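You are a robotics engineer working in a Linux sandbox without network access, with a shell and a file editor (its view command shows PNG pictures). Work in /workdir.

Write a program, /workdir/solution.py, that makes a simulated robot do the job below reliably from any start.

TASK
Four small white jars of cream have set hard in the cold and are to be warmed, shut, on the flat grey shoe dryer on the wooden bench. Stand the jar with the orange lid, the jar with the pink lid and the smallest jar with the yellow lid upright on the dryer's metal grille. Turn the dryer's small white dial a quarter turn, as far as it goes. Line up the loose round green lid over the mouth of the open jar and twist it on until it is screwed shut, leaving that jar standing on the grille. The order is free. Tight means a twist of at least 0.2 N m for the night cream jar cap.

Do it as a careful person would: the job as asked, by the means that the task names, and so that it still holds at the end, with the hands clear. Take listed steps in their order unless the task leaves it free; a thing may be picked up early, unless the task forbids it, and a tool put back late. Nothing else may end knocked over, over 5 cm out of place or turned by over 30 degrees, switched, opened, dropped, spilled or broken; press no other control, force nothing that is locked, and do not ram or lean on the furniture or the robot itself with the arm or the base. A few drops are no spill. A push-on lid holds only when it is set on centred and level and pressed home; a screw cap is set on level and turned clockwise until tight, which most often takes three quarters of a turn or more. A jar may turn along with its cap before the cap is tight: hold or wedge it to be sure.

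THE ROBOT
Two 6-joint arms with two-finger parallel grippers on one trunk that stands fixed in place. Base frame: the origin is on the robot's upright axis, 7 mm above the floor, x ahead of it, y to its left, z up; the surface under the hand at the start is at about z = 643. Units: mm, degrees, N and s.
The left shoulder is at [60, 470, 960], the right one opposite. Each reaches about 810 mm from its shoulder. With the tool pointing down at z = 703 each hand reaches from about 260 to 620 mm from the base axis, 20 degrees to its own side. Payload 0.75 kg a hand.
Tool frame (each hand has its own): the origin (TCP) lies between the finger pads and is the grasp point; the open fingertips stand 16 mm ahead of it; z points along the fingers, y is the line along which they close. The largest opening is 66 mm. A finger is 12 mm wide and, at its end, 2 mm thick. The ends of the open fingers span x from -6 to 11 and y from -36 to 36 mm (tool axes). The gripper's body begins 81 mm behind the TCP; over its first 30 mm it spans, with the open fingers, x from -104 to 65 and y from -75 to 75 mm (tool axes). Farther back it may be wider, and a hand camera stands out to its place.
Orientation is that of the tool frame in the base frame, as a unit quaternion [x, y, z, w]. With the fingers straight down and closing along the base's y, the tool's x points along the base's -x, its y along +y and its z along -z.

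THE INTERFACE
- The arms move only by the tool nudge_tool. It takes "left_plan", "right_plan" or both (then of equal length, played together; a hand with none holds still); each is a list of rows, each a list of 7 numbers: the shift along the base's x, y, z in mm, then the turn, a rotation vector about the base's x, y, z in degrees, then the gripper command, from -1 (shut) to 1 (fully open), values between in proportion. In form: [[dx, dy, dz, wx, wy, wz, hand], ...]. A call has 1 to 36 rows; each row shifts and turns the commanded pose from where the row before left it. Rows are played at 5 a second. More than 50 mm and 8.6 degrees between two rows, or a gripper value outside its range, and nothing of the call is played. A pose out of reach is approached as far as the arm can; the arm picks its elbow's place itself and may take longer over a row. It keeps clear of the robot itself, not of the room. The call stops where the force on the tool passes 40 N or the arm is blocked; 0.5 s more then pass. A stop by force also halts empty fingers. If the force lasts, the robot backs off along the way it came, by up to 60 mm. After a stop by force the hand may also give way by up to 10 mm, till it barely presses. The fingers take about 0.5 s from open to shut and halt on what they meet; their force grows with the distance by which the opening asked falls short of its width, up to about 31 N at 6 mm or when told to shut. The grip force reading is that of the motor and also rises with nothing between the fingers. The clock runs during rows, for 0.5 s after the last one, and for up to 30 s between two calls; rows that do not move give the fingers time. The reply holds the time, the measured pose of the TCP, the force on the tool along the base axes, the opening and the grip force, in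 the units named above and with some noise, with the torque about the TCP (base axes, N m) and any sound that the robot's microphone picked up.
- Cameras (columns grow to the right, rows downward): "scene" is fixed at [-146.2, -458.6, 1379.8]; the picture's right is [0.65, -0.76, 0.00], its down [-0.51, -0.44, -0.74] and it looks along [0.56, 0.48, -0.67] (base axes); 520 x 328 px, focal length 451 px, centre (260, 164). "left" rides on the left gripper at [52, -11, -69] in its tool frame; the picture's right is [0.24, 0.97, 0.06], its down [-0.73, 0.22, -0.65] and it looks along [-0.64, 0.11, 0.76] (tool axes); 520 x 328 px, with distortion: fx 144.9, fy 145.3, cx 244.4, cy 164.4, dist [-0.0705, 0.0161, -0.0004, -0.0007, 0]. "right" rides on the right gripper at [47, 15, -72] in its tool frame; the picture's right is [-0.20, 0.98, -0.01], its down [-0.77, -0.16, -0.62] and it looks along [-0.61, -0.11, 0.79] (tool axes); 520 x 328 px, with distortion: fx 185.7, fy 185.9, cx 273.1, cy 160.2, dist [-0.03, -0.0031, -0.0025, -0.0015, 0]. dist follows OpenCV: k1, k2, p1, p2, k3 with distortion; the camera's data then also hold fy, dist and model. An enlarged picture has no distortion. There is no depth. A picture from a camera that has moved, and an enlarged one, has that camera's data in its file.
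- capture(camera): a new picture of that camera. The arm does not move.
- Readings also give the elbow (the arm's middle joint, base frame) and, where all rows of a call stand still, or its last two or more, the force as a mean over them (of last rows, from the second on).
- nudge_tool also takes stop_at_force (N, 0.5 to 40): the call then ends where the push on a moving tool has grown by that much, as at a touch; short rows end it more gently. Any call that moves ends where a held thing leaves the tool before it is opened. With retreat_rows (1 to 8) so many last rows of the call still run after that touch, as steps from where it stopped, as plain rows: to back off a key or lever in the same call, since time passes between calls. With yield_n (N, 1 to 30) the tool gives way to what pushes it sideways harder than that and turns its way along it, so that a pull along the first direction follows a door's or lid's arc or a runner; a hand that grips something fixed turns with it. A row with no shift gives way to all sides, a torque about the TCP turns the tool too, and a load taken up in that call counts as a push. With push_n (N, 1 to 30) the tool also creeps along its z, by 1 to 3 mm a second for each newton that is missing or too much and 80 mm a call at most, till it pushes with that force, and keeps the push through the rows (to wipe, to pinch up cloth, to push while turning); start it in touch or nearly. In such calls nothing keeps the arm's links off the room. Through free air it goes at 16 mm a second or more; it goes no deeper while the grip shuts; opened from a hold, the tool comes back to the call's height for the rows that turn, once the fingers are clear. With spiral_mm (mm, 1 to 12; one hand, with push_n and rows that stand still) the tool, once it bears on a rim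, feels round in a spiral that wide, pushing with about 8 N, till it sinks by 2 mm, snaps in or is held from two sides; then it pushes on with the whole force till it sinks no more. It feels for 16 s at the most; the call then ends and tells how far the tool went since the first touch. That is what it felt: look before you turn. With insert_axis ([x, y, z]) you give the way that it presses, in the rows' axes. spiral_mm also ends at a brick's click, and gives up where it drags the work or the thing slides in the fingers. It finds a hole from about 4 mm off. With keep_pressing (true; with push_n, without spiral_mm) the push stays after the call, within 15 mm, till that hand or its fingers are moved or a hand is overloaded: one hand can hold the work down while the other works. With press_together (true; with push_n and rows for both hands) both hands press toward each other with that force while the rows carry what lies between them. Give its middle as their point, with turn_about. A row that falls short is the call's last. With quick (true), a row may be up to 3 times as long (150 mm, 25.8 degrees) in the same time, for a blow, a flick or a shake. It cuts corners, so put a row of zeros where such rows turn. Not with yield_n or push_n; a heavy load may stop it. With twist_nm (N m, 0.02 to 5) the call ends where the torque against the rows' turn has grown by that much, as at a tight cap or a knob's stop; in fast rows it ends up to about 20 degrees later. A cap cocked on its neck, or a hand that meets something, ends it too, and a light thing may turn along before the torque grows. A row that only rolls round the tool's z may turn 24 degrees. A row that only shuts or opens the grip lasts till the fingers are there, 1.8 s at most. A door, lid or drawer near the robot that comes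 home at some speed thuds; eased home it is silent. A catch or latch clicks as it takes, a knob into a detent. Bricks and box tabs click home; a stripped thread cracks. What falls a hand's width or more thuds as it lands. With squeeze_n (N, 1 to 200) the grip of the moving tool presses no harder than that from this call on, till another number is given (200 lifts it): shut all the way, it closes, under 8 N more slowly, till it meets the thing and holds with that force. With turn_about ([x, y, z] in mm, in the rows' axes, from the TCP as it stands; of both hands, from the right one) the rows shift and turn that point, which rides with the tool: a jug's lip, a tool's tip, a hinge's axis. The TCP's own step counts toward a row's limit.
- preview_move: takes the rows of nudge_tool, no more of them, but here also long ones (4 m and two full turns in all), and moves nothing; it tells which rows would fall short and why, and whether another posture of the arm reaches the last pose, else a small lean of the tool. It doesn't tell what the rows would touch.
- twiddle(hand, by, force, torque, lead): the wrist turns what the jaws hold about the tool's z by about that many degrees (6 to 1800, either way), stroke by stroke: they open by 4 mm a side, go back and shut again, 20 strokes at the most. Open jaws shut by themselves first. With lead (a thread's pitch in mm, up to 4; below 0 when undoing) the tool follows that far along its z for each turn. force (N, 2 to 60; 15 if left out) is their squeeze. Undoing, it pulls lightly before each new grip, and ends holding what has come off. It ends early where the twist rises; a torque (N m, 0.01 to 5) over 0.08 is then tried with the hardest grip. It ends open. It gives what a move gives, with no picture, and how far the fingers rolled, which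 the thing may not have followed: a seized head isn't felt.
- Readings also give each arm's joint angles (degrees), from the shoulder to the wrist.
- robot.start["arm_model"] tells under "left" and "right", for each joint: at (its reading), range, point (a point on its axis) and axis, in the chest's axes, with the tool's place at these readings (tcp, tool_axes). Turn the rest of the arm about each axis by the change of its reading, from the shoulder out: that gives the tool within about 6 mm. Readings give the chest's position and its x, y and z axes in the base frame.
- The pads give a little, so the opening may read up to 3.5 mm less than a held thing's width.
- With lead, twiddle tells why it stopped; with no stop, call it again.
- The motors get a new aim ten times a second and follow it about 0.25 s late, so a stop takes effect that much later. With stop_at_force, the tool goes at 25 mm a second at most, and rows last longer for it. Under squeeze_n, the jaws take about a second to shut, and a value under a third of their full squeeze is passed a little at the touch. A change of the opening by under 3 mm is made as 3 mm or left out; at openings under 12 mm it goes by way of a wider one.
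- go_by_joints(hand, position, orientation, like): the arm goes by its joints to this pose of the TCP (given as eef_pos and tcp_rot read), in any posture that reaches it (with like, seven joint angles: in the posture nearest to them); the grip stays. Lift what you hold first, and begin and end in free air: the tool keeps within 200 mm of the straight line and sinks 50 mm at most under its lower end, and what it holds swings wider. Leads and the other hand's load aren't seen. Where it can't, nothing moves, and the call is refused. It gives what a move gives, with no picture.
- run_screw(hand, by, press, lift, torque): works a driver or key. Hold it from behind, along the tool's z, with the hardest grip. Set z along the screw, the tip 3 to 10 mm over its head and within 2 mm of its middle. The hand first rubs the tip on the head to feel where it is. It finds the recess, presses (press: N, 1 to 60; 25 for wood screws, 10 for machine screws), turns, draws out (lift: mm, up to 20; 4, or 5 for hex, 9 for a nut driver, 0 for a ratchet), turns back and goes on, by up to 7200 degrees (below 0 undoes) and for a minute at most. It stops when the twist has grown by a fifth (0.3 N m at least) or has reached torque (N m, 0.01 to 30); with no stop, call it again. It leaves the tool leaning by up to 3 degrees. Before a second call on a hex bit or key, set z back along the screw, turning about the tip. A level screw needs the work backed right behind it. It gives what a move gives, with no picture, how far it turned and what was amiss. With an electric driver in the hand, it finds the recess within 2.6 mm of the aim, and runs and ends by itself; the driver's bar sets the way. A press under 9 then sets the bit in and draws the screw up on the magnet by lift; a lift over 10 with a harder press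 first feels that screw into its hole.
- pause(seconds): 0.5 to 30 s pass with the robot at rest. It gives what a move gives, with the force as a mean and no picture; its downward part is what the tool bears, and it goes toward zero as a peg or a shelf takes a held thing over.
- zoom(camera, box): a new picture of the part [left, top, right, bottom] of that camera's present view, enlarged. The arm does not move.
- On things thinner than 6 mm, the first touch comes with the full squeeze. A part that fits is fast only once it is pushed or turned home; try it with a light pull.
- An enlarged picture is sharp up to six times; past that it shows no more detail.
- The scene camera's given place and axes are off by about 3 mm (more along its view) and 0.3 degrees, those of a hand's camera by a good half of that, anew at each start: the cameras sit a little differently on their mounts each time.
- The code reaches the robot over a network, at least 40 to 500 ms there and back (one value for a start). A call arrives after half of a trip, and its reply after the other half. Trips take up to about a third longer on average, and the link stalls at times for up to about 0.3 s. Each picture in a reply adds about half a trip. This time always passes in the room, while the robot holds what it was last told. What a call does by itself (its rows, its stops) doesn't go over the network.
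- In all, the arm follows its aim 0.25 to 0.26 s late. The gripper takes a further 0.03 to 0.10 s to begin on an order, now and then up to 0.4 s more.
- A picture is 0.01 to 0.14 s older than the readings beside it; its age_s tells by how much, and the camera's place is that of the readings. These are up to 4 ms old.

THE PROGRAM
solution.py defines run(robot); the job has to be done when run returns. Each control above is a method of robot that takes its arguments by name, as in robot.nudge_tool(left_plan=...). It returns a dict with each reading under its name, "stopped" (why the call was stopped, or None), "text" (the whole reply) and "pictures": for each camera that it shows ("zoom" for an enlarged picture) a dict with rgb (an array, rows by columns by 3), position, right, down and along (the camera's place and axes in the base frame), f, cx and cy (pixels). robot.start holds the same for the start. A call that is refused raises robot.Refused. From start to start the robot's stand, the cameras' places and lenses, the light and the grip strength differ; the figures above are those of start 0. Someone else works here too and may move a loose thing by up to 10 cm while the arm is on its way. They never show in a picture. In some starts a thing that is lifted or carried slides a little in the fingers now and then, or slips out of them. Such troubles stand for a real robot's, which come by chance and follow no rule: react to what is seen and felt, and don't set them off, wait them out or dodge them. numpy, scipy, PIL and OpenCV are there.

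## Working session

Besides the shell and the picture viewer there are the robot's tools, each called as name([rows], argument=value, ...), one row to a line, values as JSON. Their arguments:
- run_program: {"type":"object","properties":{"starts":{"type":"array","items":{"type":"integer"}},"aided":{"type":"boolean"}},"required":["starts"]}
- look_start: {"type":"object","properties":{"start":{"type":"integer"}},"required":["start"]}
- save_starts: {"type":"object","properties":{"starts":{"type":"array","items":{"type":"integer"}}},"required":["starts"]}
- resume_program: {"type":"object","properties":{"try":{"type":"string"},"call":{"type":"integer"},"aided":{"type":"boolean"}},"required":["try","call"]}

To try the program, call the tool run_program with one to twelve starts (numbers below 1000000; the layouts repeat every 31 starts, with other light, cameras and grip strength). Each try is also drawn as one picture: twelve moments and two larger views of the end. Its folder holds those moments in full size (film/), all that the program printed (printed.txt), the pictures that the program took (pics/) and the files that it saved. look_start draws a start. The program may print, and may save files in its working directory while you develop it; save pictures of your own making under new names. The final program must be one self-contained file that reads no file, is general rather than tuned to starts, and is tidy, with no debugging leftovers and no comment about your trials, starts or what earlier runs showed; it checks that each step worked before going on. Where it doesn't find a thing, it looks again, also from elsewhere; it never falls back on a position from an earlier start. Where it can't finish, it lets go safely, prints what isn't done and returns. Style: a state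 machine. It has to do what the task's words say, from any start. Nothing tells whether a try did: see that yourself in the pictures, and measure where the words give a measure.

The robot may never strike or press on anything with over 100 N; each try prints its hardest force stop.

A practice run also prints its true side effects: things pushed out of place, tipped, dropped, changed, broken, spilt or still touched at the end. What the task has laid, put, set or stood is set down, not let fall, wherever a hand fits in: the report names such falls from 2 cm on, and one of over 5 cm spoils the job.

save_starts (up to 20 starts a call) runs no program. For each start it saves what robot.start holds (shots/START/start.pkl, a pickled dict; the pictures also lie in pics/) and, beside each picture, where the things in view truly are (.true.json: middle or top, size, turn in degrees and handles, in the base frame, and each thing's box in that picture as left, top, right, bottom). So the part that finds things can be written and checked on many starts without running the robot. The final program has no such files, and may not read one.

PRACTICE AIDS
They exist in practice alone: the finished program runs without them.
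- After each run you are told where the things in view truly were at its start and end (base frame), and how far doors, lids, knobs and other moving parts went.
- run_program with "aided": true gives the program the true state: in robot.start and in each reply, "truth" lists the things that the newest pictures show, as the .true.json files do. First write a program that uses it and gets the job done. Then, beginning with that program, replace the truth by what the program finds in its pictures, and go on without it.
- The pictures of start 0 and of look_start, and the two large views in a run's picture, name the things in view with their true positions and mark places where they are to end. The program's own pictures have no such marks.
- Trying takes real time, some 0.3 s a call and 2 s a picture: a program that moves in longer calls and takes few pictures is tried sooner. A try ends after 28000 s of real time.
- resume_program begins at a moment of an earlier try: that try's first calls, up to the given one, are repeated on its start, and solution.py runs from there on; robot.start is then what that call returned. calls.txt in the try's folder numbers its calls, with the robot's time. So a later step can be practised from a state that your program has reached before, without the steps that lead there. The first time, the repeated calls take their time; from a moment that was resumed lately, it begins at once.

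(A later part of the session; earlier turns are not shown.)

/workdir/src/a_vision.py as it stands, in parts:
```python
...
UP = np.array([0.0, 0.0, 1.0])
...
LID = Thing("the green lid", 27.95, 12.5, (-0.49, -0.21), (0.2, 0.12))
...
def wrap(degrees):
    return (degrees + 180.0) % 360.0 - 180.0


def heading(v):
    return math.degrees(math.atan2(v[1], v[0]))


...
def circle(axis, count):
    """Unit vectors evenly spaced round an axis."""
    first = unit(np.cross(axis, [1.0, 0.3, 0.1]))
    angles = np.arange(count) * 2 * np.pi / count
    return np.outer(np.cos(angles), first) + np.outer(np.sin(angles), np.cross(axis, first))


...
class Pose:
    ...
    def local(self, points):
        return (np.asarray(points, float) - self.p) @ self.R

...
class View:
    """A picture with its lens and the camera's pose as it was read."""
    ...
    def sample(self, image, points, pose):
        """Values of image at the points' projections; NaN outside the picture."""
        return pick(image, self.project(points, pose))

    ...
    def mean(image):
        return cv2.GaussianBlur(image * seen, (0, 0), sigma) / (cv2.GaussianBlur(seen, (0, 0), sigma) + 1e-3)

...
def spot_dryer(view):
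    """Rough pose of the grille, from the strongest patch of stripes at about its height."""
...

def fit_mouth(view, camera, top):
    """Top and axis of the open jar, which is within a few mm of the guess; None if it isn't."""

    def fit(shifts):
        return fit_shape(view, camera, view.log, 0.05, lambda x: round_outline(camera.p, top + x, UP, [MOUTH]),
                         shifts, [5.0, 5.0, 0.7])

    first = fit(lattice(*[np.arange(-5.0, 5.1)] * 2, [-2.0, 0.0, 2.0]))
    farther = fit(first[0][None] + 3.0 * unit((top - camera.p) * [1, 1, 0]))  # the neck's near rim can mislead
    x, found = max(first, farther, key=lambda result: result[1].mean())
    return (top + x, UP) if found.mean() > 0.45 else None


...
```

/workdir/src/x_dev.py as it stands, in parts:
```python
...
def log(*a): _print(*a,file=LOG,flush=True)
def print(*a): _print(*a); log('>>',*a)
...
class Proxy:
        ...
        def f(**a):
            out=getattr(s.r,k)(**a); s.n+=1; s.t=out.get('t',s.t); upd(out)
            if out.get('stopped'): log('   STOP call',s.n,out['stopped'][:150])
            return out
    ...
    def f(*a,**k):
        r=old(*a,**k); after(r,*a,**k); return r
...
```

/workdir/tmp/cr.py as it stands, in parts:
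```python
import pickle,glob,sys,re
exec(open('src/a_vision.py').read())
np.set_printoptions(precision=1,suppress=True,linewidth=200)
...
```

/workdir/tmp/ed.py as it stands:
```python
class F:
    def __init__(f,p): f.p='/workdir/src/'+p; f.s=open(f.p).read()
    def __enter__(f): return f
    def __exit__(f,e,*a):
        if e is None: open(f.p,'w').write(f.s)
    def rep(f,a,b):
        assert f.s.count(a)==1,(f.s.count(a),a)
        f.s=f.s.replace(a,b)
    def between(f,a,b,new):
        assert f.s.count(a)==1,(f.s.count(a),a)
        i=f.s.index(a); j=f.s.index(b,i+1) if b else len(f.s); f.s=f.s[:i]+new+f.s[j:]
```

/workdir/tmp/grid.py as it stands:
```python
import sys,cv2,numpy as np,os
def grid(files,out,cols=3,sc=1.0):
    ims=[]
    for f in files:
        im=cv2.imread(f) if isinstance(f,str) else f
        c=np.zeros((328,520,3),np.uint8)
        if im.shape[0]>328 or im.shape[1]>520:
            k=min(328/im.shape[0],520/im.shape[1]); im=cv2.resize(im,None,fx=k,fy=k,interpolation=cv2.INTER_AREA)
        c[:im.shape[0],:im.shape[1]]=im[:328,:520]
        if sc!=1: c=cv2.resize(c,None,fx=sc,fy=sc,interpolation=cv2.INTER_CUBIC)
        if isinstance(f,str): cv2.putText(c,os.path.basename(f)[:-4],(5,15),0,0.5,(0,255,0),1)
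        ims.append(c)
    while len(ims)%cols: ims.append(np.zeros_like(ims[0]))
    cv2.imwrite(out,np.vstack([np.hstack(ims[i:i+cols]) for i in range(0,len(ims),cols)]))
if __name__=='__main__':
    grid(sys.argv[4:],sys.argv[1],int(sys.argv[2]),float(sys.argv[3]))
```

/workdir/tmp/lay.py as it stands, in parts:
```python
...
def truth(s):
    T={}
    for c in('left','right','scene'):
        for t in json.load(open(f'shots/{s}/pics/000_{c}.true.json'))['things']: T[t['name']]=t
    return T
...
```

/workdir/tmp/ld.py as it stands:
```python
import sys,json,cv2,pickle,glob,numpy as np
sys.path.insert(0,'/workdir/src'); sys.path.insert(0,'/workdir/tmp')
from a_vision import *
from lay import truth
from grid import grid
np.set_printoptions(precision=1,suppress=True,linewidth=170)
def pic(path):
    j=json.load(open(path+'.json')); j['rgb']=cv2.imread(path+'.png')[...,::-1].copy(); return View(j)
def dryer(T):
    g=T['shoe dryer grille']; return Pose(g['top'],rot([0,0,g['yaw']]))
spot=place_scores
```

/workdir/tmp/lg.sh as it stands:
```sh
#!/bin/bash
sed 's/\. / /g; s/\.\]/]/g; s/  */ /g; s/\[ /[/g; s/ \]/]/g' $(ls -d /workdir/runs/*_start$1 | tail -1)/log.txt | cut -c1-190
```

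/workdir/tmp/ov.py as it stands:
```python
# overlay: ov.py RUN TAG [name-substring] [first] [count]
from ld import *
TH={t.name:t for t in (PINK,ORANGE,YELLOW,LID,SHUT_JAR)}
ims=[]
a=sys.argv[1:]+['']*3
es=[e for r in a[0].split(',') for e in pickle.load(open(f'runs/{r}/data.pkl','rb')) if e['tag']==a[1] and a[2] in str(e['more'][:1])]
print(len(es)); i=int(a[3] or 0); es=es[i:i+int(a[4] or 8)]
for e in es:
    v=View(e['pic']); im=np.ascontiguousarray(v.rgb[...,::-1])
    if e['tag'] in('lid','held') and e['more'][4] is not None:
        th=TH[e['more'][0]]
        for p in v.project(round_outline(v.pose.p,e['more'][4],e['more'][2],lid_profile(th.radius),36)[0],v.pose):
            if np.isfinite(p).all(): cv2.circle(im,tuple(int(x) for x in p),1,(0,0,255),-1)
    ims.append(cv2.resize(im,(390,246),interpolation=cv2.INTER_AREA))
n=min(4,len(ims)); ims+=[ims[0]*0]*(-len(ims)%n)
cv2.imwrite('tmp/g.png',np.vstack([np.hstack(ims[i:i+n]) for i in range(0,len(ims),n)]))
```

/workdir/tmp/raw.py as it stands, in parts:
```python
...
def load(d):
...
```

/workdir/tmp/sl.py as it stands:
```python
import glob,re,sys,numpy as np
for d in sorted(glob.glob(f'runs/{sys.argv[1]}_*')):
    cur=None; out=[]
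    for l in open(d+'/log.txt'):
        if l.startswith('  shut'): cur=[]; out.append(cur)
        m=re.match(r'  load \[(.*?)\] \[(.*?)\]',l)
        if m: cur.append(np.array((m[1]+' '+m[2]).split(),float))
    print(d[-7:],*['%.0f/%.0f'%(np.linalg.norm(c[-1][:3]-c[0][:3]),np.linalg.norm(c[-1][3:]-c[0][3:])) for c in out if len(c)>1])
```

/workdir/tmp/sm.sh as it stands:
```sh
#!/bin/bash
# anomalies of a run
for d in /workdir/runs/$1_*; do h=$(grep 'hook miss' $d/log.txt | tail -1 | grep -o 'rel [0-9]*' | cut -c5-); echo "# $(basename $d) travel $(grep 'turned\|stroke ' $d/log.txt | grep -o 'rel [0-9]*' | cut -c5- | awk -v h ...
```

run_program(starts=[13,25,30,121,130,131,132,133,134,135,136,137], aided=true)

```text
start 13: the program ran to its end; ended at 359 s after 250 calls; force stops 0; side effects: none; picture: runs/042_start13/film.png
truly, at the start (base frame, mm): chest rub jar middle [606.0, 418.0, 681.0], turned -137.0 degrees; shoe dryer grille top [458.0, 699.0, 706.0], turned -40.0 degrees; lip balm jar middle [681.0, 490.0, 670.0], turned -120.0 degrees; face cream jar middle [236.0, 742.0, 680.0], turned -129.0 degrees; shoe dryer dial middle [527.0, 495.0, 755.0], turned to 0.0 degrees (shut 0.0, open 90.0); night cream jar middle [335.0, 679.0, 733.0], turned -130.0 degrees; night cream jar cap middle [465.0, 568.0, 712.0], turned -130.0 degrees; chest rub jar cap middle [606.0, 418.0, 704.0], turned -137.0 degrees; shoe dryer middle [485.0, 676.0, 701.0], turned -40.0 degrees; face cream jar cap middle [236.0, 742.0, 702.0], turned -129.0 degrees; lip balm jar cap middle [681.0, 490.0, 682.0], turned -120.0 degrees
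truly, at the end (base frame, mm): chest rub jar middle [489.0, 641.0, 731.0], turned -98.0 degrees; shoe dryer grille top [458.0, 699.0, 706.0], turned -40.0 degrees; lip balm jar middle [539.0, 732.0, 720.0], turned -103.0 degrees; face cream jar middle [424.0, 749.0, 730.0], turned 141.0 degrees; shoe dryer dial middle [527.0, 495.0, 755.0], turned to 90.0 degrees (shut 0.0, open 90.0); night cream jar middle [325.0, 674.0, 733.0], turned 104.0 degrees; night cream jar cap middle [325.0, 674.0, 758.0], turned -95.0 degrees; chest rub jar cap middle [489.0, 641.0, 754.0], turned -98.0 degrees
truly, parts that move: shoe dryer dial turns from 0 (shut) to 90 (open) degrees: 0 at the start, 0 to 90 on the way, 90 at the end; shoe polisher switch slides from 0 (shut) to 12 (open) mm: -0 at the start, -0 to -0 on the way, -0 at the end; polisher brush turns from 0 (shut) to 360 (open) degrees: 0 at the start, 0 to 0 on the way, 0 at the end
the lid takes a twist of 0.23 N m
the dial stands at 90 degrees

start 25: the program ran to its end; ended at 309 s after 257 calls; force stops 0; side effects: none; picture: runs/042_start25/film.png
truly, at the start (base frame, mm): chest rub jar middle [336.0, -448.0, 675.0], turned -175.0 degrees; shoe dryer grille top [462.0, -135.0, 699.0], turned -88.0 degrees; lip balm jar middle [462.0, -436.0, 664.0], turned -165.0 degrees; face cream jar middle [333.0, 56.0, 674.0], turned 178.0 degrees; shoe dryer dial middle [357.0, -323.0, 749.0], turned to 0.0 degrees (shut 0.0, open 90.0); night cream jar middle [365.0, -58.0, 726.0], turned -178.0 degrees; chest rub jar cap middle [336.0, -448.0, 698.0], turned -175.0 degrees; shoe polisher switch middle [382.0, -608.0, 739.0], slid to -0.0 (shut 0.0, open 12.0); lip balm jar cap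 middle [462.0, -436.0, 676.0], turned -165.0 degrees; shoe polisher middle [462.0, -705.0, 749.0], turned -88.0 degrees; face cream jar cap middle [333.0, 56.0, 696.0], turned 178.0 degrees; night cream jar cap middle [369.0, -228.0, 706.0], turned -178.0 degrees; shoe dryer plug middle [692.0, -409.0, 849.0], turned -88.0 degrees; polisher brush middle [464.0, -780.0, 784.0], turned to 0.0 degrees (shut 0.0, open 360.0); shoe dryer middle [463.0, -170.0, 694.0], turned -88.0 degrees; shoe dryer cord middle [667.0, -394.0, 705.0]
truly, at the end (base frame, mm): chest rub jar middle [436.0, -198.0, 725.0], turned -144.0 degrees; shoe dryer grille top [462.0, -135.0, 699.0], turned -88.0 degrees; lip balm jar middle [539.0, -214.0, 714.0], turned -143.0 degrees; face cream jar middle [476.0, -37.0, 724.0], turned -135.0 degrees; shoe dryer dial middle [356.0, -323.0, 749.0], turned to 90.0 degrees (shut 0.0, open 90.0); night cream jar middle [363.0, -49.0, 726.0], turned 58.0 degrees; night cream jar cap middle [363.0, -49.0, 751.0], turned -95.0 degrees; chest rub jar cap middle [436.0, -198.0, 748.0], turned -144.0 degrees
truly, parts that move: shoe dryer dial turns from 0 (shut) to 90 (open) degrees: 0 at the start, 0 to 90 on the way, 90 at the end; shoe polisher switch slides from 0 (shut) to 12 (open) mm: -0 at the start, -0 to -0 on the way, -0 at the end; polisher brush turns from 0 (shut) to 360 (open) degrees: 0 at the start, 0 to 0 on the way, 0 at the end
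the lid takes a twist of 0.35 N m
the dial stands at 90 degrees

start 30: the program ran to its end; ended at 474 s after 316 calls; force stops 0; side effects: none; picture: runs/042_start30/film.png
truly, at the start (base frame, mm): chest rub jar middle [388.0, -384.0, 668.0], turned 180.0 degrees; shoe dryer grille top [506.0, -91.0, 693.0], turned -90.0 degrees; lip balm jar middle [495.0, -406.0, 657.0], turned 168.0 degrees; face cream jar middle [382.0, 98.0, 667.0], turned -167.0 degrees; shoe dryer dial middle [398.0, -277.0, 742.0], turned to 0.0 degrees (shut 0.0, open 90.0); night cream jar middle [411.0, -12.0, 720.0], turned -180.0 degrees; chest rub jar cap middle [388.0, -384.0, 691.0], turned 180.0 degrees; night cream jar cap middle [412.0, -182.0, 699.0], turned -180.0 degrees; face cream jar cap middle [382.0, 98.0, 689.0], turned -167.0 degrees; lip balm jar cap middle [495.0, -406.0, 669.0], turned 168.0 degrees; shoe dryer middle [507.0, -126.0, 688.0], turned -90.0 degrees; shoe polisher switch middle [418.0, -562.0, 733.0], slid to -0.0 (shut 0.0, open 12.0); shoe dryer plug middle [732.0, -369.0, 843.0], turned -90.0 degrees; shoe polisher middle [496.0, -661.0, 743.0], turned -90.0 degrees; shoe dryer cord middle [707.0, -354.0, 699.0]; rubber duck middle [659.0, 95.0, 680.0], turned -180.0 degrees
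truly, at the end (base frame, mm): chest rub jar middle [483.0, -149.0, 718.0], turned 143.0 degrees; shoe dryer grille top [506.0, -91.0, 693.0], turned -90.0 degrees; lip balm jar middle [403.0, -191.0, 707.0], turned -131.0 degrees; face cream jar middle [523.0, 6.0, 717.0], turned -101.0 degrees; shoe dryer dial middle [398.0, -277.0, 742.0], turned to 90.0 degrees (shut 0.0, open 90.0); night cream jar middle [422.0, -9.0, 720.0], turned 55.0 degrees; lip balm jar cap middle [403.0, -191.0, 719.0], turned -131.0 degrees; chest rub jar cap middle [483.0, -149.0, 741.0], turned 143.0 degrees; night cream jar cap middle [422.0, -9.0, 745.0], turned -109.0 degrees
truly, parts that move: shoe dryer dial turns from 0 (shut) to 90 (open) degrees: 0 at the start, 0 to 90 on the way, 90 at the end; shoe polisher switch slides from 0 (shut) to 12 (open) mm: -0 at the start, -0 to -0 on the way, -0 at the end
the lid takes a twist of 0.33 N m
the dial stands at 89 degrees

start 121: the program ran to its end; ended at 371 s after 276 calls; force stops 0; side effects: none; picture: runs/042_start121/film.png
truly, at the start (base frame, mm): chest rub jar middle [360.0, -384.0, 668.0], turned -172.0 degrees; shoe dryer grille top [453.0, -69.0, 693.0], turned -86.0 degrees; lip balm jar middle [468.0, -365.0, 657.0], turned 166.0 degrees; face cream jar middle [325.0, 116.0, 667.0], turned 179.0 degrees; shoe dryer dial middle [358.0, -262.0, 742.0], turned to 0.0 degrees (shut 0.0, open 90.0); night cream jar middle [352.0, 4.0, 720.0], turned -176.0 degrees; shoe dryer plug middle [697.0, -331.0, 843.0], turned -86.0 degrees; lip balm jar cap middle [468.0, -365.0, 670.0], turned 166.0 degrees; chest rub jar cap middle [360.0, -384.0, 692.0], turned -172.0 degrees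; shoe dryer cord middle [671.0, -317.0, 699.0]; shoe polisher switch middle [398.0, -544.0, 733.0], slid to -0.0 (shut 0.0, open 12.0); shoe polisher middle [482.0, -638.0, 743.0], turned -86.0 degrees; night cream jar cap middle [365.0, -166.0, 699.0], turned -176.0 degrees; face cream jar cap middle [325.0, 116.0, 690.0], turned 179.0 degrees; shoe dryer middle [456.0, -104.0, 688.0], turned -86.0 degrees; polisher brush middle [488.0, -712.0, 778.0], turned to 0.0 degrees (shut 0.0, open 360.0)
truly, at the end (base frame, mm): chest rub jar middle [457.0, -148.0, 718.0], turned -144.0 degrees; shoe dryer grille top [453.0, -69.0, 693.0], turned -86.0 degrees; lip balm jar middle [357.0, -174.0, 707.0], turned -133.0 degrees; face cream jar middle [374.0, 25.0, 717.0], turned -160.0 degrees; shoe dryer dial middle [358.0, -262.0, 742.0], turned to 90.0 degrees (shut 0.0, open 90.0); night cream jar middle [358.0, -63.0, 720.0], turned 59.0 degrees; lip balm jar cap middle [357.0, -174.0, 720.0], turned -133.0 degrees; night cream jar cap middle [358.0, -63.0, 745.0], turned -103.0 degrees; chest rub jar cap middle [457.0, -148.0, 742.0], turned -144.0 degrees; face cream jar cap middle [374.0, 25.0, 740.0], turned -160.0 degrees; shoe polisher switch middle [398.0, -544.0, 733.0], slid to -0.0 (shut 0.0, open 12.0); shoe dryer middle [456.0, -104.0, 688.0], turned -86.0 degrees
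truly, parts that move: shoe dryer dial turns from 0 (shut) to 90 (open) degrees: 0 at the start, 0 to 90 on the way, 90 at the end; shoe polisher switch slides from 0 (shut) to 12 (open) mm: -0 at the start, -0 to -0 on the way, -0 at the end; polisher brush turns from 0 (shut) to 360 (open) degrees: 0 at the start, 0 to 0 on the way, 0 at the end
the lid takes a twist of 0.33 N m
the dial stands at 90 degrees

start 130: the program ran to its end; ended at 330 s after 227 calls; force stops 0; side effects: none; picture: runs/042_start130/film.png
truly, at the start (base frame, mm): chest rub jar middle [273.0, -597.0, 680.0], turned 130.0 degrees; shoe dryer grille top [562.0, -433.0, 704.0], turned -129.0 degrees; lip balm jar middle [347.0, -658.0, 669.0], turned 132.0 degrees; face cream jar middle [599.0, -218.0, 679.0], turned 153.0 degrees; shoe dryer dial middle [361.0, -508.0, 754.0], turned to 0.0 degrees (shut 0.0, open 90.0); night cream jar middle [539.0, -311.0, 731.0], turned 141.0 degrees; night cream jar cap middle [432.0, -444.0, 711.0], turned 141.0 degrees; chest rub jar cap middle [273.0, -597.0, 703.0], turned 130.0 degrees; shoe dryer middle [540.0, -461.0, 699.0], turned -129.0 degrees; lip balm jar cap middle [347.0, -658.0, 681.0], turned 132.0 degrees; shoe dryer plug middle [560.0, -791.0, 854.0], turned -129.0 degrees; shoe polisher switch middle [195.0, -741.0, 744.0], slid to -0.0 (shut 0.0, open 12.0); face cream jar cap middle [599.0, -218.0, 701.0], turned 153.0 degrees; shoe dryer cord middle [550.0, -764.0, 710.0]
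truly, at the end (base frame, mm): chest rub jar middle [504.0, -463.0, 730.0], turned 161.0 degrees; shoe dryer grille top [562.0, -433.0, 704.0], turned -129.0 degrees; lip balm jar middle [594.0, -511.0, 719.0], turned 161.0 degrees; face cream jar middle [587.0, -399.0, 729.0], turned -144.0 degrees; shoe dryer dial middle [360.0, -508.0, 754.0], turned to 90.0 degrees (shut 0.0, open 90.0); night cream jar middle [542.0, -305.0, 731.0], turned 14.0 degrees; chest rub jar cap middle [504.0, -463.0, 753.0], turned 161.0 degrees; shoe polisher switch middle [195.0, -741.0, 744.0], slid to -0.0 (shut 0.0, open 12.0); night cream jar cap middle [542.0, -305.0, 756.0], turned -139.0 degrees; face cream jar cap middle [587.0, -399.0, 751.0], turned -144.0 degrees; shoe dryer middle [540.0, -461.0, 699.0], turned -129.0 degrees; lip balm jar cap middle [594.0, -511.0, 731.0], turned 161.0 degrees; shoe dryer plug middle [560.0, -791.0, 854.0], turned -129.0 degrees; shoe polisher middle [192.0, -867.0, 754.0], turned -129.0 degrees
truly, parts that move: shoe dryer dial turns from 0 (shut) to 90 (open) degrees: 0 at the start, 0 to 90 on the way, 90 at the end; shoe polisher switch slides from 0 (shut) to 12 (open) mm: -0 at the start, -0 to -0 on the way, -0 at the end; polisher brush turns from 0 (shut) to 360 (open) degrees: 0 at the start, 0 to 0 on the way, 0 at the end
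the lid takes a twist of 0.36 N m
the dial stands at 89 degrees

start 131: the program ran to its end; ended at 408 s after 305 calls; force stops 0; side effects: none; picture: runs/042_start131/film.png
truly, at the start (base frame, mm): chest rub jar middle [487.0, -513.0, 684.0], turned -179.0 degrees; shoe dryer grille top [624.0, -213.0, 709.0], turned -91.0 degrees; lip balm jar middle [609.0, -526.0, 673.0], turned -175.0 degrees; face cream jar middle [524.0, -18.0, 683.0], turned -165.0 degrees; shoe dryer dial middle [511.0, -396.0, 758.0], turned to 0.0 degrees (shut 0.0, open 90.0); night cream jar middle [530.0, -132.0, 736.0], turned 179.0 degrees; chest rub jar cap middle [487.0, -513.0, 707.0], turned -179.0 degrees; night cream jar cap middle [528.0, -302.0, 715.0], turned 179.0 degrees; face cream jar cap middle [524.0, -18.0, 705.0], turned -165.0 degrees; lip balm jar cap middle [609.0, -526.0, 685.0], turned -175.0 degrees; shoe dryer middle [624.0, -248.0, 704.0], turned -91.0 degrees
truly, at the end (base frame, mm): chest rub jar middle [559.0, -253.0, 734.0], turned -153.0 degrees; shoe dryer grille top [625.0, -213.0, 709.0], turned -91.0 degrees; lip balm jar middle [639.0, -293.0, 723.0], turned -162.0 degrees; face cream jar middle [523.0, -111.0, 733.0], turned 157.0 degrees; shoe dryer dial middle [512.0, -397.0, 758.0], turned to 90.0 degrees (shut 0.0, open 90.0); night cream jar middle [602.0, -153.0, 736.0], turned 44.0 degrees; chest rub jar cap middle [559.0, -253.0, 757.0], turned -153.0 degrees
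truly, parts that move: shoe dryer dial turns from 0 (shut) to 90 (open) degrees: 0 at the start, 0 to 90 on the way, 90 at the end; shoe polisher switch slides from 0 (shut) to 12 (open) mm: -0 at the start, -0 to -0 on the way, -0 at the end; water heater thermostat turns from 0 (shut) to 270 (open) degrees: 180 at the start, 180 to 180 on the way, 180 at the end
the lid takes a twist of 0.31 N m
the dial stands at 90 degrees

start 132: the program ran to its end; ended at 317 s after 233 calls; force stops 0; side effects: none; picture: runs/042_start132/film.png
truly, at the start (base frame, mm): chest rub jar middle [320.0, -597.0, 682.0], turned 137.0 degrees; shoe dryer grille top [615.0, -439.0, 707.0], turned -130.0 degrees; lip balm jar middle [405.0, -664.0, 671.0], turned 156.0 degrees; face cream jar middle [656.0, -218.0, 681.0], turned 138.0 degrees; shoe dryer dial middle [412.0, -511.0, 756.0], turned to 0.0 degrees (shut 0.0, open 90.0); night cream jar middle [593.0, -316.0, 734.0], turned 140.0 degrees; night cream jar cap middle [484.0, -447.0, 713.0], turned 140.0 degrees; chest rub jar cap middle [320.0, -597.0, 705.0], turned 137.0 degrees; lip balm jar cap middle [405.0, -664.0, 683.0], turned 156.0 degrees; shoe polisher switch middle [244.0, -742.0, 747.0], slid to -0.0 (shut 0.0, open 12.0); shoe dryer middle [593.0, -466.0, 702.0], turned -130.0 degrees; shoe polisher middle [240.0, -868.0, 757.0], turned -130.0 degrees; shoe dryer plug middle [608.0, -797.0, 857.0], turned -130.0 degrees
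truly, at the end (base frame, mm): chest rub jar middle [557.0, -467.0, 732.0], turned 164.0 degrees; shoe dryer grille top [615.0, -439.0, 707.0], turned -130.0 degrees; lip balm jar middle [607.0, -535.0, 721.0], turned 170.0 degrees; face cream jar middle [681.0, -385.0, 731.0], turned 123.0 degrees; shoe dryer dial middle [412.0, -511.0, 756.0], turned to 90.0 degrees (shut 0.0, open 90.0); night cream jar middle [590.0, -314.0, 734.0], turned 12.0 degrees; chest rub jar cap middle [557.0, -467.0, 755.0], turned 164.0 degrees; shoe polisher switch middle [244.0, -742.0, 747.0], slid to -0.0 (shut 0.0, open 12.0); night cream jar cap middle [590.0, -314.0, 758.0], turned -140.0 degrees; lip balm jar cap middle [607.0, -535.0, 733.0], turned 170.0 degrees; shoe dryer middle [593.0, -466.0, 702.0], turned -130.0 degrees; shoe polisher middle [240.0, -868.0, 757.0], turned -130.0 degrees
truly, parts that move: shoe dryer dial turns from 0 (shut) to 90 (open) degrees: 0 at the start, 0 to 90 on the way, 90 at the end; shoe polisher switch slides from 0 (shut) to 12 (open) mm: -0 at the start, -0 to -0 on the way, -0 at the end
the lid takes a twist of 0.27 N m
the dial stands at 89 degrees

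start 133: the program ran to its end; ended at 387 s after 222 calls; force stops 0; side effects: none; picture: runs/042_start133/film.png
truly, at the start (base frame, mm): chest rub jar middle [442.0, -549.0, 677.0], turned -175.0 degrees; shoe dryer grille top [575.0, -263.0, 702.0], turned -93.0 degrees; lip balm jar middle [535.0, -567.0, 666.0], turned 165.0 degrees; face cream jar middle [475.0, -62.0, 676.0], turned 174.0 degrees; shoe dryer dial middle [454.0, -441.0, 751.0], turned to 0.0 degrees (shut 0.0, open 90.0); night cream jar middle [485.0, -177.0, 729.0], turned 177.0 degrees; chest rub jar cap middle [442.0, -549.0, 701.0], turned -175.0 degrees; face cream jar cap middle [475.0, -62.0, 699.0], turned 174.0 degrees; night cream jar cap middle [474.0, -347.0, 708.0], turned 177.0 degrees; lip balm jar cap middle [535.0, -567.0, 679.0], turned 165.0 degrees; shoe dryer middle [572.0, -298.0, 697.0], turned -93.0 degrees; shoe polisher switch middle [454.0, -726.0, 742.0], slid to -0.0 (shut 0.0, open 12.0); shoe polisher middle [525.0, -831.0, 752.0], turned -93.0 degrees; shoe dryer plug middle [780.0, -556.0, 852.0], turned -93.0 degrees; shoe dryer cord middle [756.0, -539.0, 708.0]
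truly, at the end (base frame, mm): chest rub jar middle [546.0, -321.0, 727.0], turned 131.0 degrees; shoe dryer grille top [575.0, -263.0, 702.0], turned -93.0 degrees; lip balm jar middle [470.0, -273.0, 716.0], turned 173.0 degrees; face cream jar middle [573.0, -220.0, 726.0], turned 115.0 degrees; shoe dryer dial middle [454.0, -441.0, 751.0], turned to 90.0 degrees (shut 0.0, open 90.0); night cream jar middle [480.0, -177.0, 729.0], turned 64.0 degrees; lip balm jar cap middle [470.0, -273.0, 729.0], turned 173.0 degrees; chest rub jar cap middle [546.0, -321.0, 751.0], turned 131.0 degrees; night cream jar cap middle [480.0, -177.0, 754.0], turned -64.0 degrees; shoe dryer middle [573.0, -298.0, 697.0], turned -93.0 degrees; face cream jar cap middle [573.0, -220.0, 749.0], turned 115.0 degrees
truly, parts that move: shoe dryer dial turns from 0 (shut) to 90 (open) degrees: 0 at the start, 0 to 90 on the way, 90 at the end; shoe polisher switch slides from 0 (shut) to 12 (open) mm: -0 at the start, -0 to -0 on the way, -0 at the end; polisher brush turns from 0 (shut) to 360 (open) degrees: 0 at the start, 0 to 0 on the way, 0 at the end
the lid takes a twist of 0.28 N m
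the dial stands at 90 degrees

start 134: the program ran to its end; ended at 356 s after 288 calls; force stops 0; side effects: none; picture: runs/042_start134/film.png
truly, at the start (base frame, mm): chest rub jar middle [516.0, -493.0, 680.0], turned 175.0 degrees; shoe dryer grille top [640.0, -179.0, 705.0], turned -88.0 degrees; lip balm jar middle [637.0, -491.0, 669.0], turned -169.0 degrees; face cream jar middle [516.0, 14.0, 679.0], turned -177.0 degrees; shoe dryer dial middle [535.0, -367.0, 754.0], turned to 0.0 degrees (shut 0.0, open 90.0); night cream jar middle [543.0, -102.0, 732.0], turned -178.0 degrees; face cream jar cap middle [516.0, 14.0, 701.0], turned -177.0 degrees; chest rub jar cap middle [516.0, -493.0, 703.0], turned 175.0 degrees; night cream jar cap middle [548.0, -272.0, 711.0], turned -178.0 degrees; lip balm jar cap middle [637.0, -491.0, 681.0], turned -169.0 degrees; shoe dryer middle [641.0, -214.0, 700.0], turned -88.0 degrees; shoe polisher middle [640.0, -750.0, 755.0], turned -88.0 degrees; rubber duck middle [773.0, 15.0, 692.0], turned 176.0 degrees; shoe dryer plug middle [871.0, -453.0, 855.0], turned -88.0 degrees
truly, at the end (base frame, mm): chest rub jar middle [557.0, -240.0, 730.0], turned -157.0 degrees; shoe dryer grille top [640.0, -179.0, 705.0], turned -88.0 degrees; lip balm jar middle [639.0, -260.0, 719.0], turned -157.0 degrees; face cream jar middle [636.0, -158.0, 729.0], turned 141.0 degrees; shoe dryer dial middle [535.0, -367.0, 754.0], turned to 90.0 degrees (shut 0.0, open 90.0); night cream jar middle [534.0, -101.0, 732.0], turned 61.0 degrees; shoe polisher switch middle [561.0, -652.0, 745.0], slid to -0.0 (shut 0.0, open 12.0); chest rub jar cap middle [557.0, -240.0, 753.0], turned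 -157.0 degrees
truly, parts that move: shoe dryer dial turns from 0 (shut) to 90 (open) degrees: 0 at the start, 0 to 90 on the way, 90 at the end; polisher brush turns from 0 (shut) to 360 (open) degrees: 0 at the start, 0 to 0 on the way, 0 at the end; shoe polisher switch slides from 0 (shut) to 12 (open) mm: -0 at the start, -0 to -0 on the way, -0 at the end
the lid takes a twist of 0.32 N m
the dial stands at 91 degrees

start 135: the program ran to its end; ended at 444 s after 307 calls; force stops 0; side effects: none; picture: runs/042_start135/film.png
truly, at the start (base frame, mm): chest rub jar middle [519.0, -533.0, 680.0], turned 161.0 degrees; shoe dryer grille top [651.0, -234.0, 705.0], turned -89.0 degrees; lip balm jar middle [646.0, -546.0, 669.0], turned 174.0 degrees; face cream jar middle [533.0, -39.0, 679.0], turned -174.0 degrees; shoe dryer dial middle [544.0, -421.0, 754.0], turned to 0.0 degrees (shut 0.0, open 90.0); night cream jar middle [555.0, -156.0, 732.0], turned -179.0 degrees; face cream jar cap middle [533.0, -39.0, 701.0], turned -174.0 degrees; shoe polisher switch middle [567.0, -705.0, 745.0], slid to -0.0 (shut 0.0, open 12.0)
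truly, at the end (base frame, mm): chest rub jar middle [569.0, -296.0, 730.0], turned 177.0 degrees; shoe dryer grille top [651.0, -234.0, 705.0], turned -89.0 degrees; lip balm jar middle [652.0, -315.0, 719.0], turned -173.0 degrees; face cream jar middle [642.0, -213.0, 729.0], turned 161.0 degrees; shoe dryer dial middle [544.0, -421.0, 754.0], turned to 90.0 degrees (shut 0.0, open 90.0); night cream jar middle [565.0, -154.0, 732.0], turned 58.0 degrees; chest rub jar cap middle [569.0, -296.0, 753.0], turned 177.0 degrees; shoe polisher switch middle [567.0, -705.0, 745.0], slid to -0.0 (shut 0.0, open 12.0)
truly, parts that move: shoe dryer dial turns from 0 (shut) to 90 (open) degrees: 0 at the start, 0 to 90 on the way, 90 at the end; shoe polisher switch slides from 0 (shut) to 12 (open) mm: -0 at the start, -0 to -0 on the way, -0 at the end
the lid takes a twist of 0.27 N m
the dial stands at 89 degrees

start 136: the program ran to its end; ended at 315 s after 242 calls; force stops 0; side effects: none; picture: runs/042_start136/film.png
truly, at the start (base frame, mm): chest rub jar middle [300.0, -523.0, 682.0], turned 126.0 degrees; shoe dryer grille top [575.0, -371.0, 706.0], turned -129.0 degrees; lip balm jar middle [385.0, -593.0, 671.0], turned 132.0 degrees; shoe dryer dial middle [373.0, -445.0, 755.0], turned to 0.0 degrees (shut 0.0, open 90.0); night cream jar middle [552.0, -249.0, 733.0], turned 141.0 degrees; chest rub jar cap middle [300.0, -523.0, 705.0], turned 126.0 degrees; night cream jar cap middle [444.0, -381.0, 712.0], turned 141.0 degrees; lip balm jar cap middle [385.0, -593.0, 683.0], turned 132.0 degrees; shoe polisher switch middle [207.0, -677.0, 746.0], slid to -0.0 (shut 0.0, open 12.0); shoe dryer middle [553.0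, -398.0, 701.0], turned -129.0 degrees; face cream jar cap middle [617.0, -156.0, 703.0], turned 137.0 degrees; shoe polisher middle [203.0, -803.0, 756.0], turned -129.0 degrees; shoe dryer plug middle [571.0, -729.0, 856.0], turned -129.0 degrees
truly, at the end (base frame, mm): chest rub jar middle [520.0, -401.0, 732.0], turned -2.0 degrees; shoe dryer grille top [575.0, -371.0, 706.0], turned -129.0 degrees; lip balm jar middle [599.0, -466.0, 721.0], turned 175.0 degrees; face cream jar middle [627.0, -332.0, 731.0], turned 130.0 degrees; shoe dryer dial middle [373.0, -445.0, 755.0], turned to 90.0 degrees (shut 0.0, open 90.0); night cream jar middle [557.0, -239.0, 733.0], turned 23.0 degrees; chest rub jar cap middle [520.0, -401.0, 755.0], turned -2.0 degrees; night cream jar cap middle [557.0, -239.0, 758.0], turned -131.0 degrees; shoe dryer middle [553.0, -398.0, 701.0], turned -129.0 degrees; face cream jar cap middle [627.0, -332.0, 753.0], turned 130.0 degrees; lip balm jar cap middle [599.0, -466.0, 733.0], turned 175.0 degrees
truly, parts that move: shoe dryer dial turns from 0 (shut) to 90 (open) degrees: 0 at the start, 0 to 90 on the way, 90 at the end; shoe polisher switch slides from 0 (shut) to 12 (open) mm: -0 at the start, -0 to -0 on the way, -0 at the end
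the lid takes a twist of 0.32 N m
the dial stands at 90 degrees

start 137: the program ran to its end; ended at 322 s after 232 calls; force stops 0; side effects: none; picture: runs/042_start137/film.png
truly, at the start (base frame, mm): chest rub jar middle [606.0, 418.0, 681.0], turned -137.0 degrees; shoe dryer grille top [458.0, 699.0, 706.0], turned -40.0 degrees; lip balm jar middle [681.0, 490.0, 670.0], turned -120.0 degrees; face cream jar middle [236.0, 742.0, 680.0], turned -129.0 degrees; shoe dryer dial middle [527.0, 495.0, 755.0], turned to 0.0 degrees (shut 0.0, open 90.0); night cream jar middle [335.0, 679.0, 733.0], turned -130.0 degrees; night cream jar cap middle [465.0, 568.0, 712.0], turned -130.0 degrees; chest rub jar cap middle [606.0, 418.0, 704.0], turned -137.0 degrees; shoe dryer middle [485.0, 676.0, 701.0], turned -40.0 degrees; lip balm jar cap middle [681.0, 490.0, 682.0], turned -120.0 degrees; face cream jar cap middle [236.0, 742.0, 702.0], turned -129.0 degrees; shoe polisher switch middle [756.0, 324.0, 746.0], slid to -0.0 (shut 0.0, open 12.0)
truly, at the end (base frame, mm): chest rub jar middle [489.0, 641.0, 731.0], turned -110.0 degrees; shoe dryer grille top [457.0, 699.0, 706.0], turned -41.0 degrees; lip balm jar middle [540.0, 732.0, 720.0], turned -102.0 degrees; face cream jar middle [423.0, 750.0, 730.0], turned 137.0 degrees; shoe dryer dial middle [526.0, 495.0, 755.0], turned to 90.0 degrees (shut 0.0, open 90.0); night cream jar middle [321.0, 670.0, 733.0], turned 105.0 degrees; night cream jar cap middle [321.0, 670.0, 758.0], turned -29.0 degrees; chest rub jar cap middle [489.0, 641.0, 754.0], turned -110.0 degrees; face cream jar cap middle [423.0, 750.0, 752.0], turned 137.0 degrees; shoe dryer middle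 [484.0, 676.0, 701.0], turned -41.0 degrees; lip balm jar cap middle [540.0, 732.0, 732.0], turned -102.0 degrees
truly, parts that move: shoe dryer dial turns from 0 (shut) to 90 (open) degrees: 0 at the start, 0 to 90 on the way, 90 at the end; shoe polisher switch slides from 0 (shut) to 12 (open) mm: -0 at the start, -0 to -0 on the way, -0 at the end; polisher brush turns from 0 (shut) to 360 (open) degrees: 0 at the start, 0 to 0 on the way, 0 at the end
the lid takes a twist of 0.26 N m
the dial stands at 90 degrees
```

```bash
cd /workdir; bash tmp/sm.sh 042; for d in runs/042_*; do echo -n "$(basename $d | cut -c10-): "; grep -B1 "== SCREW" $d/log.txt | grep -o " z [0-9.]*" | tr '\n' ' '; done; echo; bash tmp/lg.sh 132 | grep "greenJ" | head -8 | cut -c1-100
```

```text
# 042_start121 travel 229 261 261  insp 0.96 0.97 0.93 0.93 
 MOVED night cream jar [-79. -82. 28.] to [ -7. -79. 28.] tilt 0 call 21
 weak spot 0.07
 measure open FAILED true at [ -7.4 -91.7 54. ]
# 042_start13 travel 191 260 321 324  insp 0.99 0.93 0.95 0.95 
# 042_start130 travel 228 260 260  insp 0.96 0.99 0.98 0.90 
# 042_start131 travel 233 259 260  insp 0.92 0.94 0.83 0.85 
 MOVED night cream jar [-80. -96. 23.] to [-57. -21. 23.] tilt 0 call 21
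 weak spot 0.05
 measure open FAILED true at [-56.7 -20. 54. ]
# 042_start132 travel 228 260 260  insp 0.81 0.97 0.95 0.98 
# 042_start133 travel 233 259 260  insp 0.93 0.93 0.97 0.98 
# 042_start134 travel 219 260 260  insp 0.95 0.94 0.95 0.92 
 MOVED night cream jar [ 23. -105. 58.] to [ 25. -103. 24.] tilt 0 call 49
# 042_start135 travel 228 256 260  insp 0.96 0.92 0.96 0.89 
# 042_start136 travel 214 260 260  insp 0.80 0.82 0.89 0.70 
# 042_start137 travel 223 256 259  insp 0.96 0.94 0.96 0.90 
# 042_start25 travel 219 261 261  insp 0.92 0.83 0.75 0.85 
# 042_start30 travel 227 260 260  insp 0.80 0.97 0.81 0.87 
121:  z 60.4 13:  z 61.4 130:  z 61.0 131:  z 59.8 132:  z 59.0 133:  z 61.5 134:  z 61.2 135:  z 61.4 136:  z 58.3 137:  z 59.9 25:  z 59.9 30:  z 60.0 
 measure greenJ [-84.4 -94.1 57.8] err [-0.2 0 -0.5]
 measure greenJ [-84.6 -94.5 58] err [-0.4 -0.3 -0.3]
 measure greenJ [-81.9 -96.5 57.2] err [-0.3 0.7 -0]
 measure greenJ [-81.8 -96.8 57.5] err [-0.1 0.4 0.2]
 measure greenJ [-80 -98.8 57.2] err [-1 0 -0]
 measure greenJ [-79.3 -98.9 57] err [-0.4 -0.1 -0.3]
 noted greenJ[-79 -99]e0 orange[60 -27]e1 yellow[79 55]e1 pink[-84 16]e0
 inspect greenJ 0.95
```

```bash
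cd /workdir; for s in 13 137 135; do bash tmp/lg.sh $s | grep "hook miss\|turned\|stroke" | tail -5| cut -c1-140; done; python3 tmp/sl.py 042 2>&1 | tail -14 | cut -c1-200
```

```text
 hook miss [1.6 0.9 2.8] F [11 8 0] jar [-79 -100] cap [-78 -100 56] t5 rel 235
 turned jar [-81 -102] cap [-80 -101 54] t3 rel 66
 stroke 0.16 0.05 0.17 0.03 0.16 0.14 jar [-83 -103] cap [-83 -103 52] t0 rel 135
 stroke -0.03 0.14 0.01 0.01 0.27 0.22 jar [-84 -105] cap [-84 -105 52] t0 rel 196
 stroke 0.21 0.22 0.23 0.21 0.30 0.34 jar [-86 -105] cap [-86 -105 52] t0 rel 199
 hook miss [1.7 0.5 1.6] F [11 8 -7] jar [-80 -102] cap [-79 -100 56] t3 rel 236
 hook miss [0.3 -0.1 1.7] F [11 8 -4] jar [-81 -102] cap [-81 -102 55] t1 rel 235
 turned jar [-85 -104] cap [-84 -103 53] t4 rel 98
 stroke 0.15 0.19 0.22 0.20 0.27 0.35 jar [-85 -109] cap [-85 -109 52] t0 rel 131
 stroke 0.12 0.27 0.14 0.26 0.28 0.27 jar [-86 -110] cap [-86 -110 52] t0 rel 134
 hook miss [-0.4 -0.5 -1] F [-20 -11 4] jar [-5 -96] cap [-5 -96 55] t0 rel 281
 hook miss [1.2 0.7 1.4] F [-20 -10 4] jar [-5 -96] cap [-5 -95 56] t3 rel 281
 turned jar [-7 -97] cap [-7 -97 52] t1 rel 149
 stroke 0.09 0.24 0.33 0.31 0.33 0.26 jar [-9 -99] cap [-9 -99 52] t0 rel 177
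 stroke 0.23 0.22 0.24 0.25 0.31 0.26 jar [-12 -98] cap [-12 -98 52] t0 rel 181
tart121 0/0 0/0 0/0 0/0
start13 1/3 0/0 0/0 0/0
tart130 1/0 0/0 0/0 1/0
tart131 0/0 0/0 0/0 1/0 0/0 0/0
tart132 0/0 0/0 0/0 0/0
tart133 1/3 1/0 0/0 0/0
tart134 0/0 1/5 0/0 0/0 0/0 0/0
tart135 0/0 2/3 0/0 0/0 0/0 0/0
tart136 2/0 0/0 0/0 0/0
tart137 1/4 0/0 0/0 0/0
start25 0/0 0/0 0/0 2/0
start30 0/0 0/0 0/0 0/0 0/0 0/0
```

```bash
cd /workdir; python3 tmp/ov.py 041_start128 lid "the green lid" 1 8
```

```text
12
```

View /workdir/tmp/g.png

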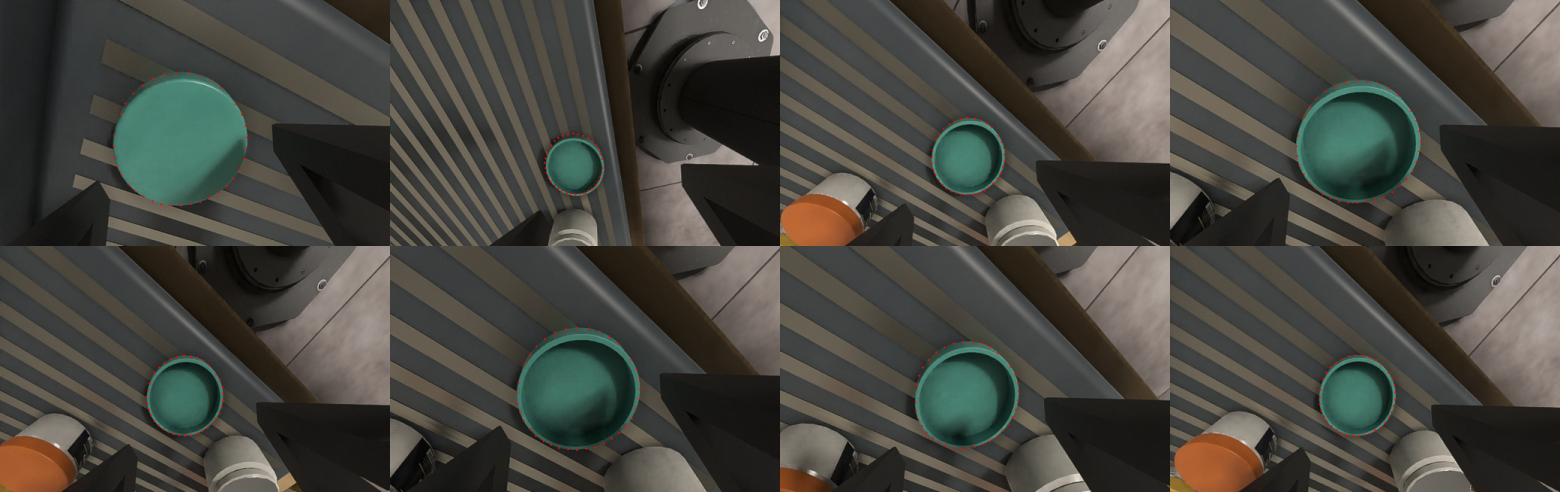

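save_starts(starts=[500,501,502,503,504,505,506,507,508,509,510,511,512,513,514,515,516,517,518,519])

```text
shots/500: start.pkl, pics/000_scene.true.json, pics/000_right.true.json, pics/000_left.true.json
shots/501: start.pkl, pics/000_scene.true.json, pics/000_right.true.json, pics/000_left.true.json
shots/502: start.pkl, pics/000_scene.true.json, pics/000_right.true.json, pics/000_left.true.json
shots/503: start.pkl, pics/000_scene.true.json, pics/000_right.true.json, pics/000_left.true.json
shots/504: start.pkl, pics/000_scene.true.json, pics/000_right.true.json, pics/000_left.true.json
shots/505: start.pkl, pics/000_scene.true.json, pics/000_right.true.json, pics/000_left.true.json
shots/506: start.pkl, pics/000_scene.true.json, pics/000_right.true.json, pics/000_left.true.json
shots/507: start.pkl, pics/000_scene.true.json, pics/000_right.true.json, pics/000_left.true.json
shots/508: start.pkl, pics/000_scene.true.json, pics/000_right.true.json, pics/000_left.true.json
shots/509: start.pkl, pics/000_scene.true.json, pics/000_right.true.json, pics/000_left.true.json
shots/510: start.pkl, pics/000_scene.true.json, pics/000_right.true.json, pics/000_left.true.json
shots/511: start.pkl, pics/000_scene.true.json, pics/000_right.true.json, pics/000_left.true.json
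shots/512: start.pkl, pics/000_scene.true.json, pics/000_right.true.json, pics/000_left.true.json
shots/513: start.pkl, pics/000_scene.true.json, pics/000_right.true.json, pics/000_left.true.json
shots/514: start.pkl, pics/000_scene.true.json, pics/000_right.true.json, pics/000_left.true.json
shots/515: start.pkl, pics/000_scene.true.json, pics/000_right.true.json, pics/000_left.true.json
shots/516: start.pkl, pics/000_scene.true.json, pics/000_right.true.json, pics/000_left.true.json
shots/517: start.pkl, pics/000_scene.true.json, pics/000_right.true.json, pics/000_left.true.json
shots/518: start.pkl, pics/000_scene.true.json, pics/000_right.true.json, pics/000_left.true.json
shots/519: start.pkl, pics/000_scene.true.json, pics/000_right.true.json, pics/000_left.true.json
```

save_starts(starts=[90520,90521,90522,90523,90524,90525,90526,90527,90528,90529,90530,90531,90532,90533,90534,90535,90536,90537,90538,90539])

```text
shots/90520: start.pkl, pics/000_scene.true.json, pics/000_right.true.json, pics/000_left.true.json
shots/90521: start.pkl, pics/000_scene.true.json, pics/000_right.true.json, pics/000_left.true.json
shots/90522: start.pkl, pics/000_scene.true.json, pics/000_right.true.json, pics/000_left.true.json
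shots/90523: start.pkl, pics/000_scene.true.json, pics/000_right.true.json, pics/000_left.true.json
shots/90524: start.pkl, pics/000_scene.true.json, pics/000_right.true.json, pics/000_left.true.json
shots/90525: start.pkl, pics/000_scene.true.json, pics/000_right.true.json, pics/000_left.true.json
shots/90526: start.pkl, pics/000_scene.true.json, pics/000_right.true.json, pics/000_left.true.json
shots/90527: start.pkl, pics/000_scene.true.json, pics/000_right.true.json, pics/000_left.true.json
shots/90528: start.pkl, pics/000_scene.true.json, pics/000_right.true.json, pics/000_left.true.json
shots/90529: start.pkl, pics/000_scene.true.json, pics/000_right.true.json, pics/000_left.true.json
shots/90530: start.pkl, pics/000_scene.true.json, pics/000_right.true.json, pics/000_left.true.json
shots/90531: start.pkl, pics/000_scene.true.json, pics/000_right.true.json, pics/000_left.true.json
shots/90532: start.pkl, pics/000_scene.true.json, pics/000_right.true.json, pics/000_left.true.json
shots/90533: start.pkl, pics/000_scene.true.json, pics/000_right.true.json, pics/000_left.true.json
shots/90534: start.pkl, pics/000_scene.true.json, pics/000_right.true.json, pics/000_left.true.json
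shots/90535: start.pkl, pics/000_scene.true.json, pics/000_right.true.json, pics/000_left.true.json
shots/90536: start.pkl, pics/000_scene.true.json, pics/000_right.true.json, pics/000_left.true.json
shots/90537: start.pkl, pics/000_scene.true.json, pics/000_right.true.json, pics/000_left.true.json
shots/90538: start.pkl, pics/000_scene.true.json, pics/000_right.true.json, pics/000_left.true.json
shots/90539: start.pkl, pics/000_scene.true.json, pics/000_right.true.json, pics/000_left.true.json
```

```bash
cd /workdir; cat tmp/lay.py | head -12; cat > tmp/t19.py <<'E'
from ld import *
import collections
C=collections.Counter(); E=[]
for d in sorted(glob.glob('shots/*')):
    n=d.split('/')[1]; T=truth(int(n))
    for k,t in T.items():
        if 'jar' in k: C[k,t.get('tilt')]+=1
        if 'dial' in k: C[k,t.get('now')]+=1
    if int(n)>=500:
        v=View(pickle.load(open(d+'/start.pkl','rb'))['pictures']['scene']); p=spot_dryer(v)
        if p is None or 'shoe dryer grille' not in T: print(n,p); continue
        D=dryer(T); E.append([*D.local(p.p),wrap(heading(p.R[:,0])-heading(D.R[:,0]))])
print(C); print(np.percentile(E,[0,50,100],axis=0))
E
python3 tmp/t19.py
```

```text
import json,numpy as np,pickle,glob
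def truth(s):
    T={}
    for c in('left','right','scene'):
        for t in json.load(open(f'shots/{s}/pics/000_{c}.true.json'))['things']: T[t['name']]=t
    return T
if __name__=='__main__':
  for s in range(31):
    T=truth(s); g=T['shoe dryer grille']; y=np.radians(g['yaw']); R=np.array([[np.cos(y),-np.sin(y)],[np.sin(y),np.cos(y)]]); o=np.array(g['top'][:2])
    sh=[np.array([60,470]),np.array([60,-470])]
    out=f"{s:2d} y{int(g['yaw'])} L{((sh[0]-o)@R).astype(int)} R{((sh[1]-o)@R).astype(int)}"
    for n,k in(('face cream jar cap','P'),('night cream jar','J'),('night cream jar cap','G'),('shoe dryer dial','D'),('chest rub jar cap','O'),('lip balm jar cap','Y')):
Counter({('chest rub jar', 0): 80, ('shoe dryer dial', 0.0): 80, ('night cream jar', 0): 80, ('night cream jar cap', 0): 79, ('face cream jar', 0): 78, ('lip balm jar', 0): 77, ('face cream jar cap', 0): 77, ('chest rub jar cap', 0): 77, ('lip balm jar cap', 0): 68})
[[-29.8 -48.7 -10.   -2. ]
 [  6.   42.9  -3.5   0. ]
 [ 40.4  73.9  10.    2. ]]
```

```bash
cd /workdir; rm -rf src_bak2; cp -r src src_bak2; cd tmp; cat > e1.py <<'E'
from ed import F
with F('a_vision.py') as f:
    f.rep('''def fit_mouth(view''','''def is_upturned(view, camera, top):
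    """Whether the green lid shows its hollow side: a bright rim round a darker inside."""
    rings = np.array([0.97, 0.94, 0.85, 0.8])[:, None, None] * LID.radius * circle(UP, 36)
    light = view.sample(view.log.mean(2), top + rings, camera)
    return np.nanmedian(light[:2].max(0) - light[2:].mean(0)) > 0.15


def fit_mouth(view''')
E
python3 e1.py; cd ..; cat > tmp/t20.py <<'E'
from ld import *
R=[]
for d in sorted(glob.glob('runs/04[12]_*')+glob.glob('runs/038_*')):
    for e in pickle.load(open(d+'/data.pkl','rb')):
        if e['tag']=='lid' and e['more'][0]==LID.name and e['more'][4] is not None:
            v=View(e['pic']); rings = np.array([0.97, 0.94, 0.85, 0.8])[:, None, None] * LID.radius * circle(UP, 36)
            light = v.sample(v.log.mean(2), e['more'][4] + rings, v.pose)
            R.append((e['truth']['night cream jar cap']['tilt'],np.nanmedian(light[:2].max(0) - light[2:].mean(0))))
R=np.array(R); print(R[R[:,0]<90,1].max(),(R[:,0]<90).sum(),(R[R[:,0]>90,1]*100))
E
python3 tmp/t20.py; cat tmp/rs.sh; python3 - <<'E'
import pickle
s=pickle.load(open('/workdir/shots/0/start.pkl','rb')); print(s['arm_model']['right']['range'])
E
```

```text
0.0982215404510498 79 [71.9 69.9 69.6 76.7 69.2 72.2 75.4]
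#!/bin/bash
cd /workdir; echo "RESUME=('$1',($2,'$3'))" > tmp/r.py; [ -n "$4" ] && echo "$4" >> tmp/r.py; bash tmp/mk.sh tmp/r.py
[[-175.0, 175.0], [-104.0, 70.0], [0.0, 0.0], [2.0, 178.0], [-175.0, 175.0], [-105.0, 126.0], [-175.0, 175.0]]
```

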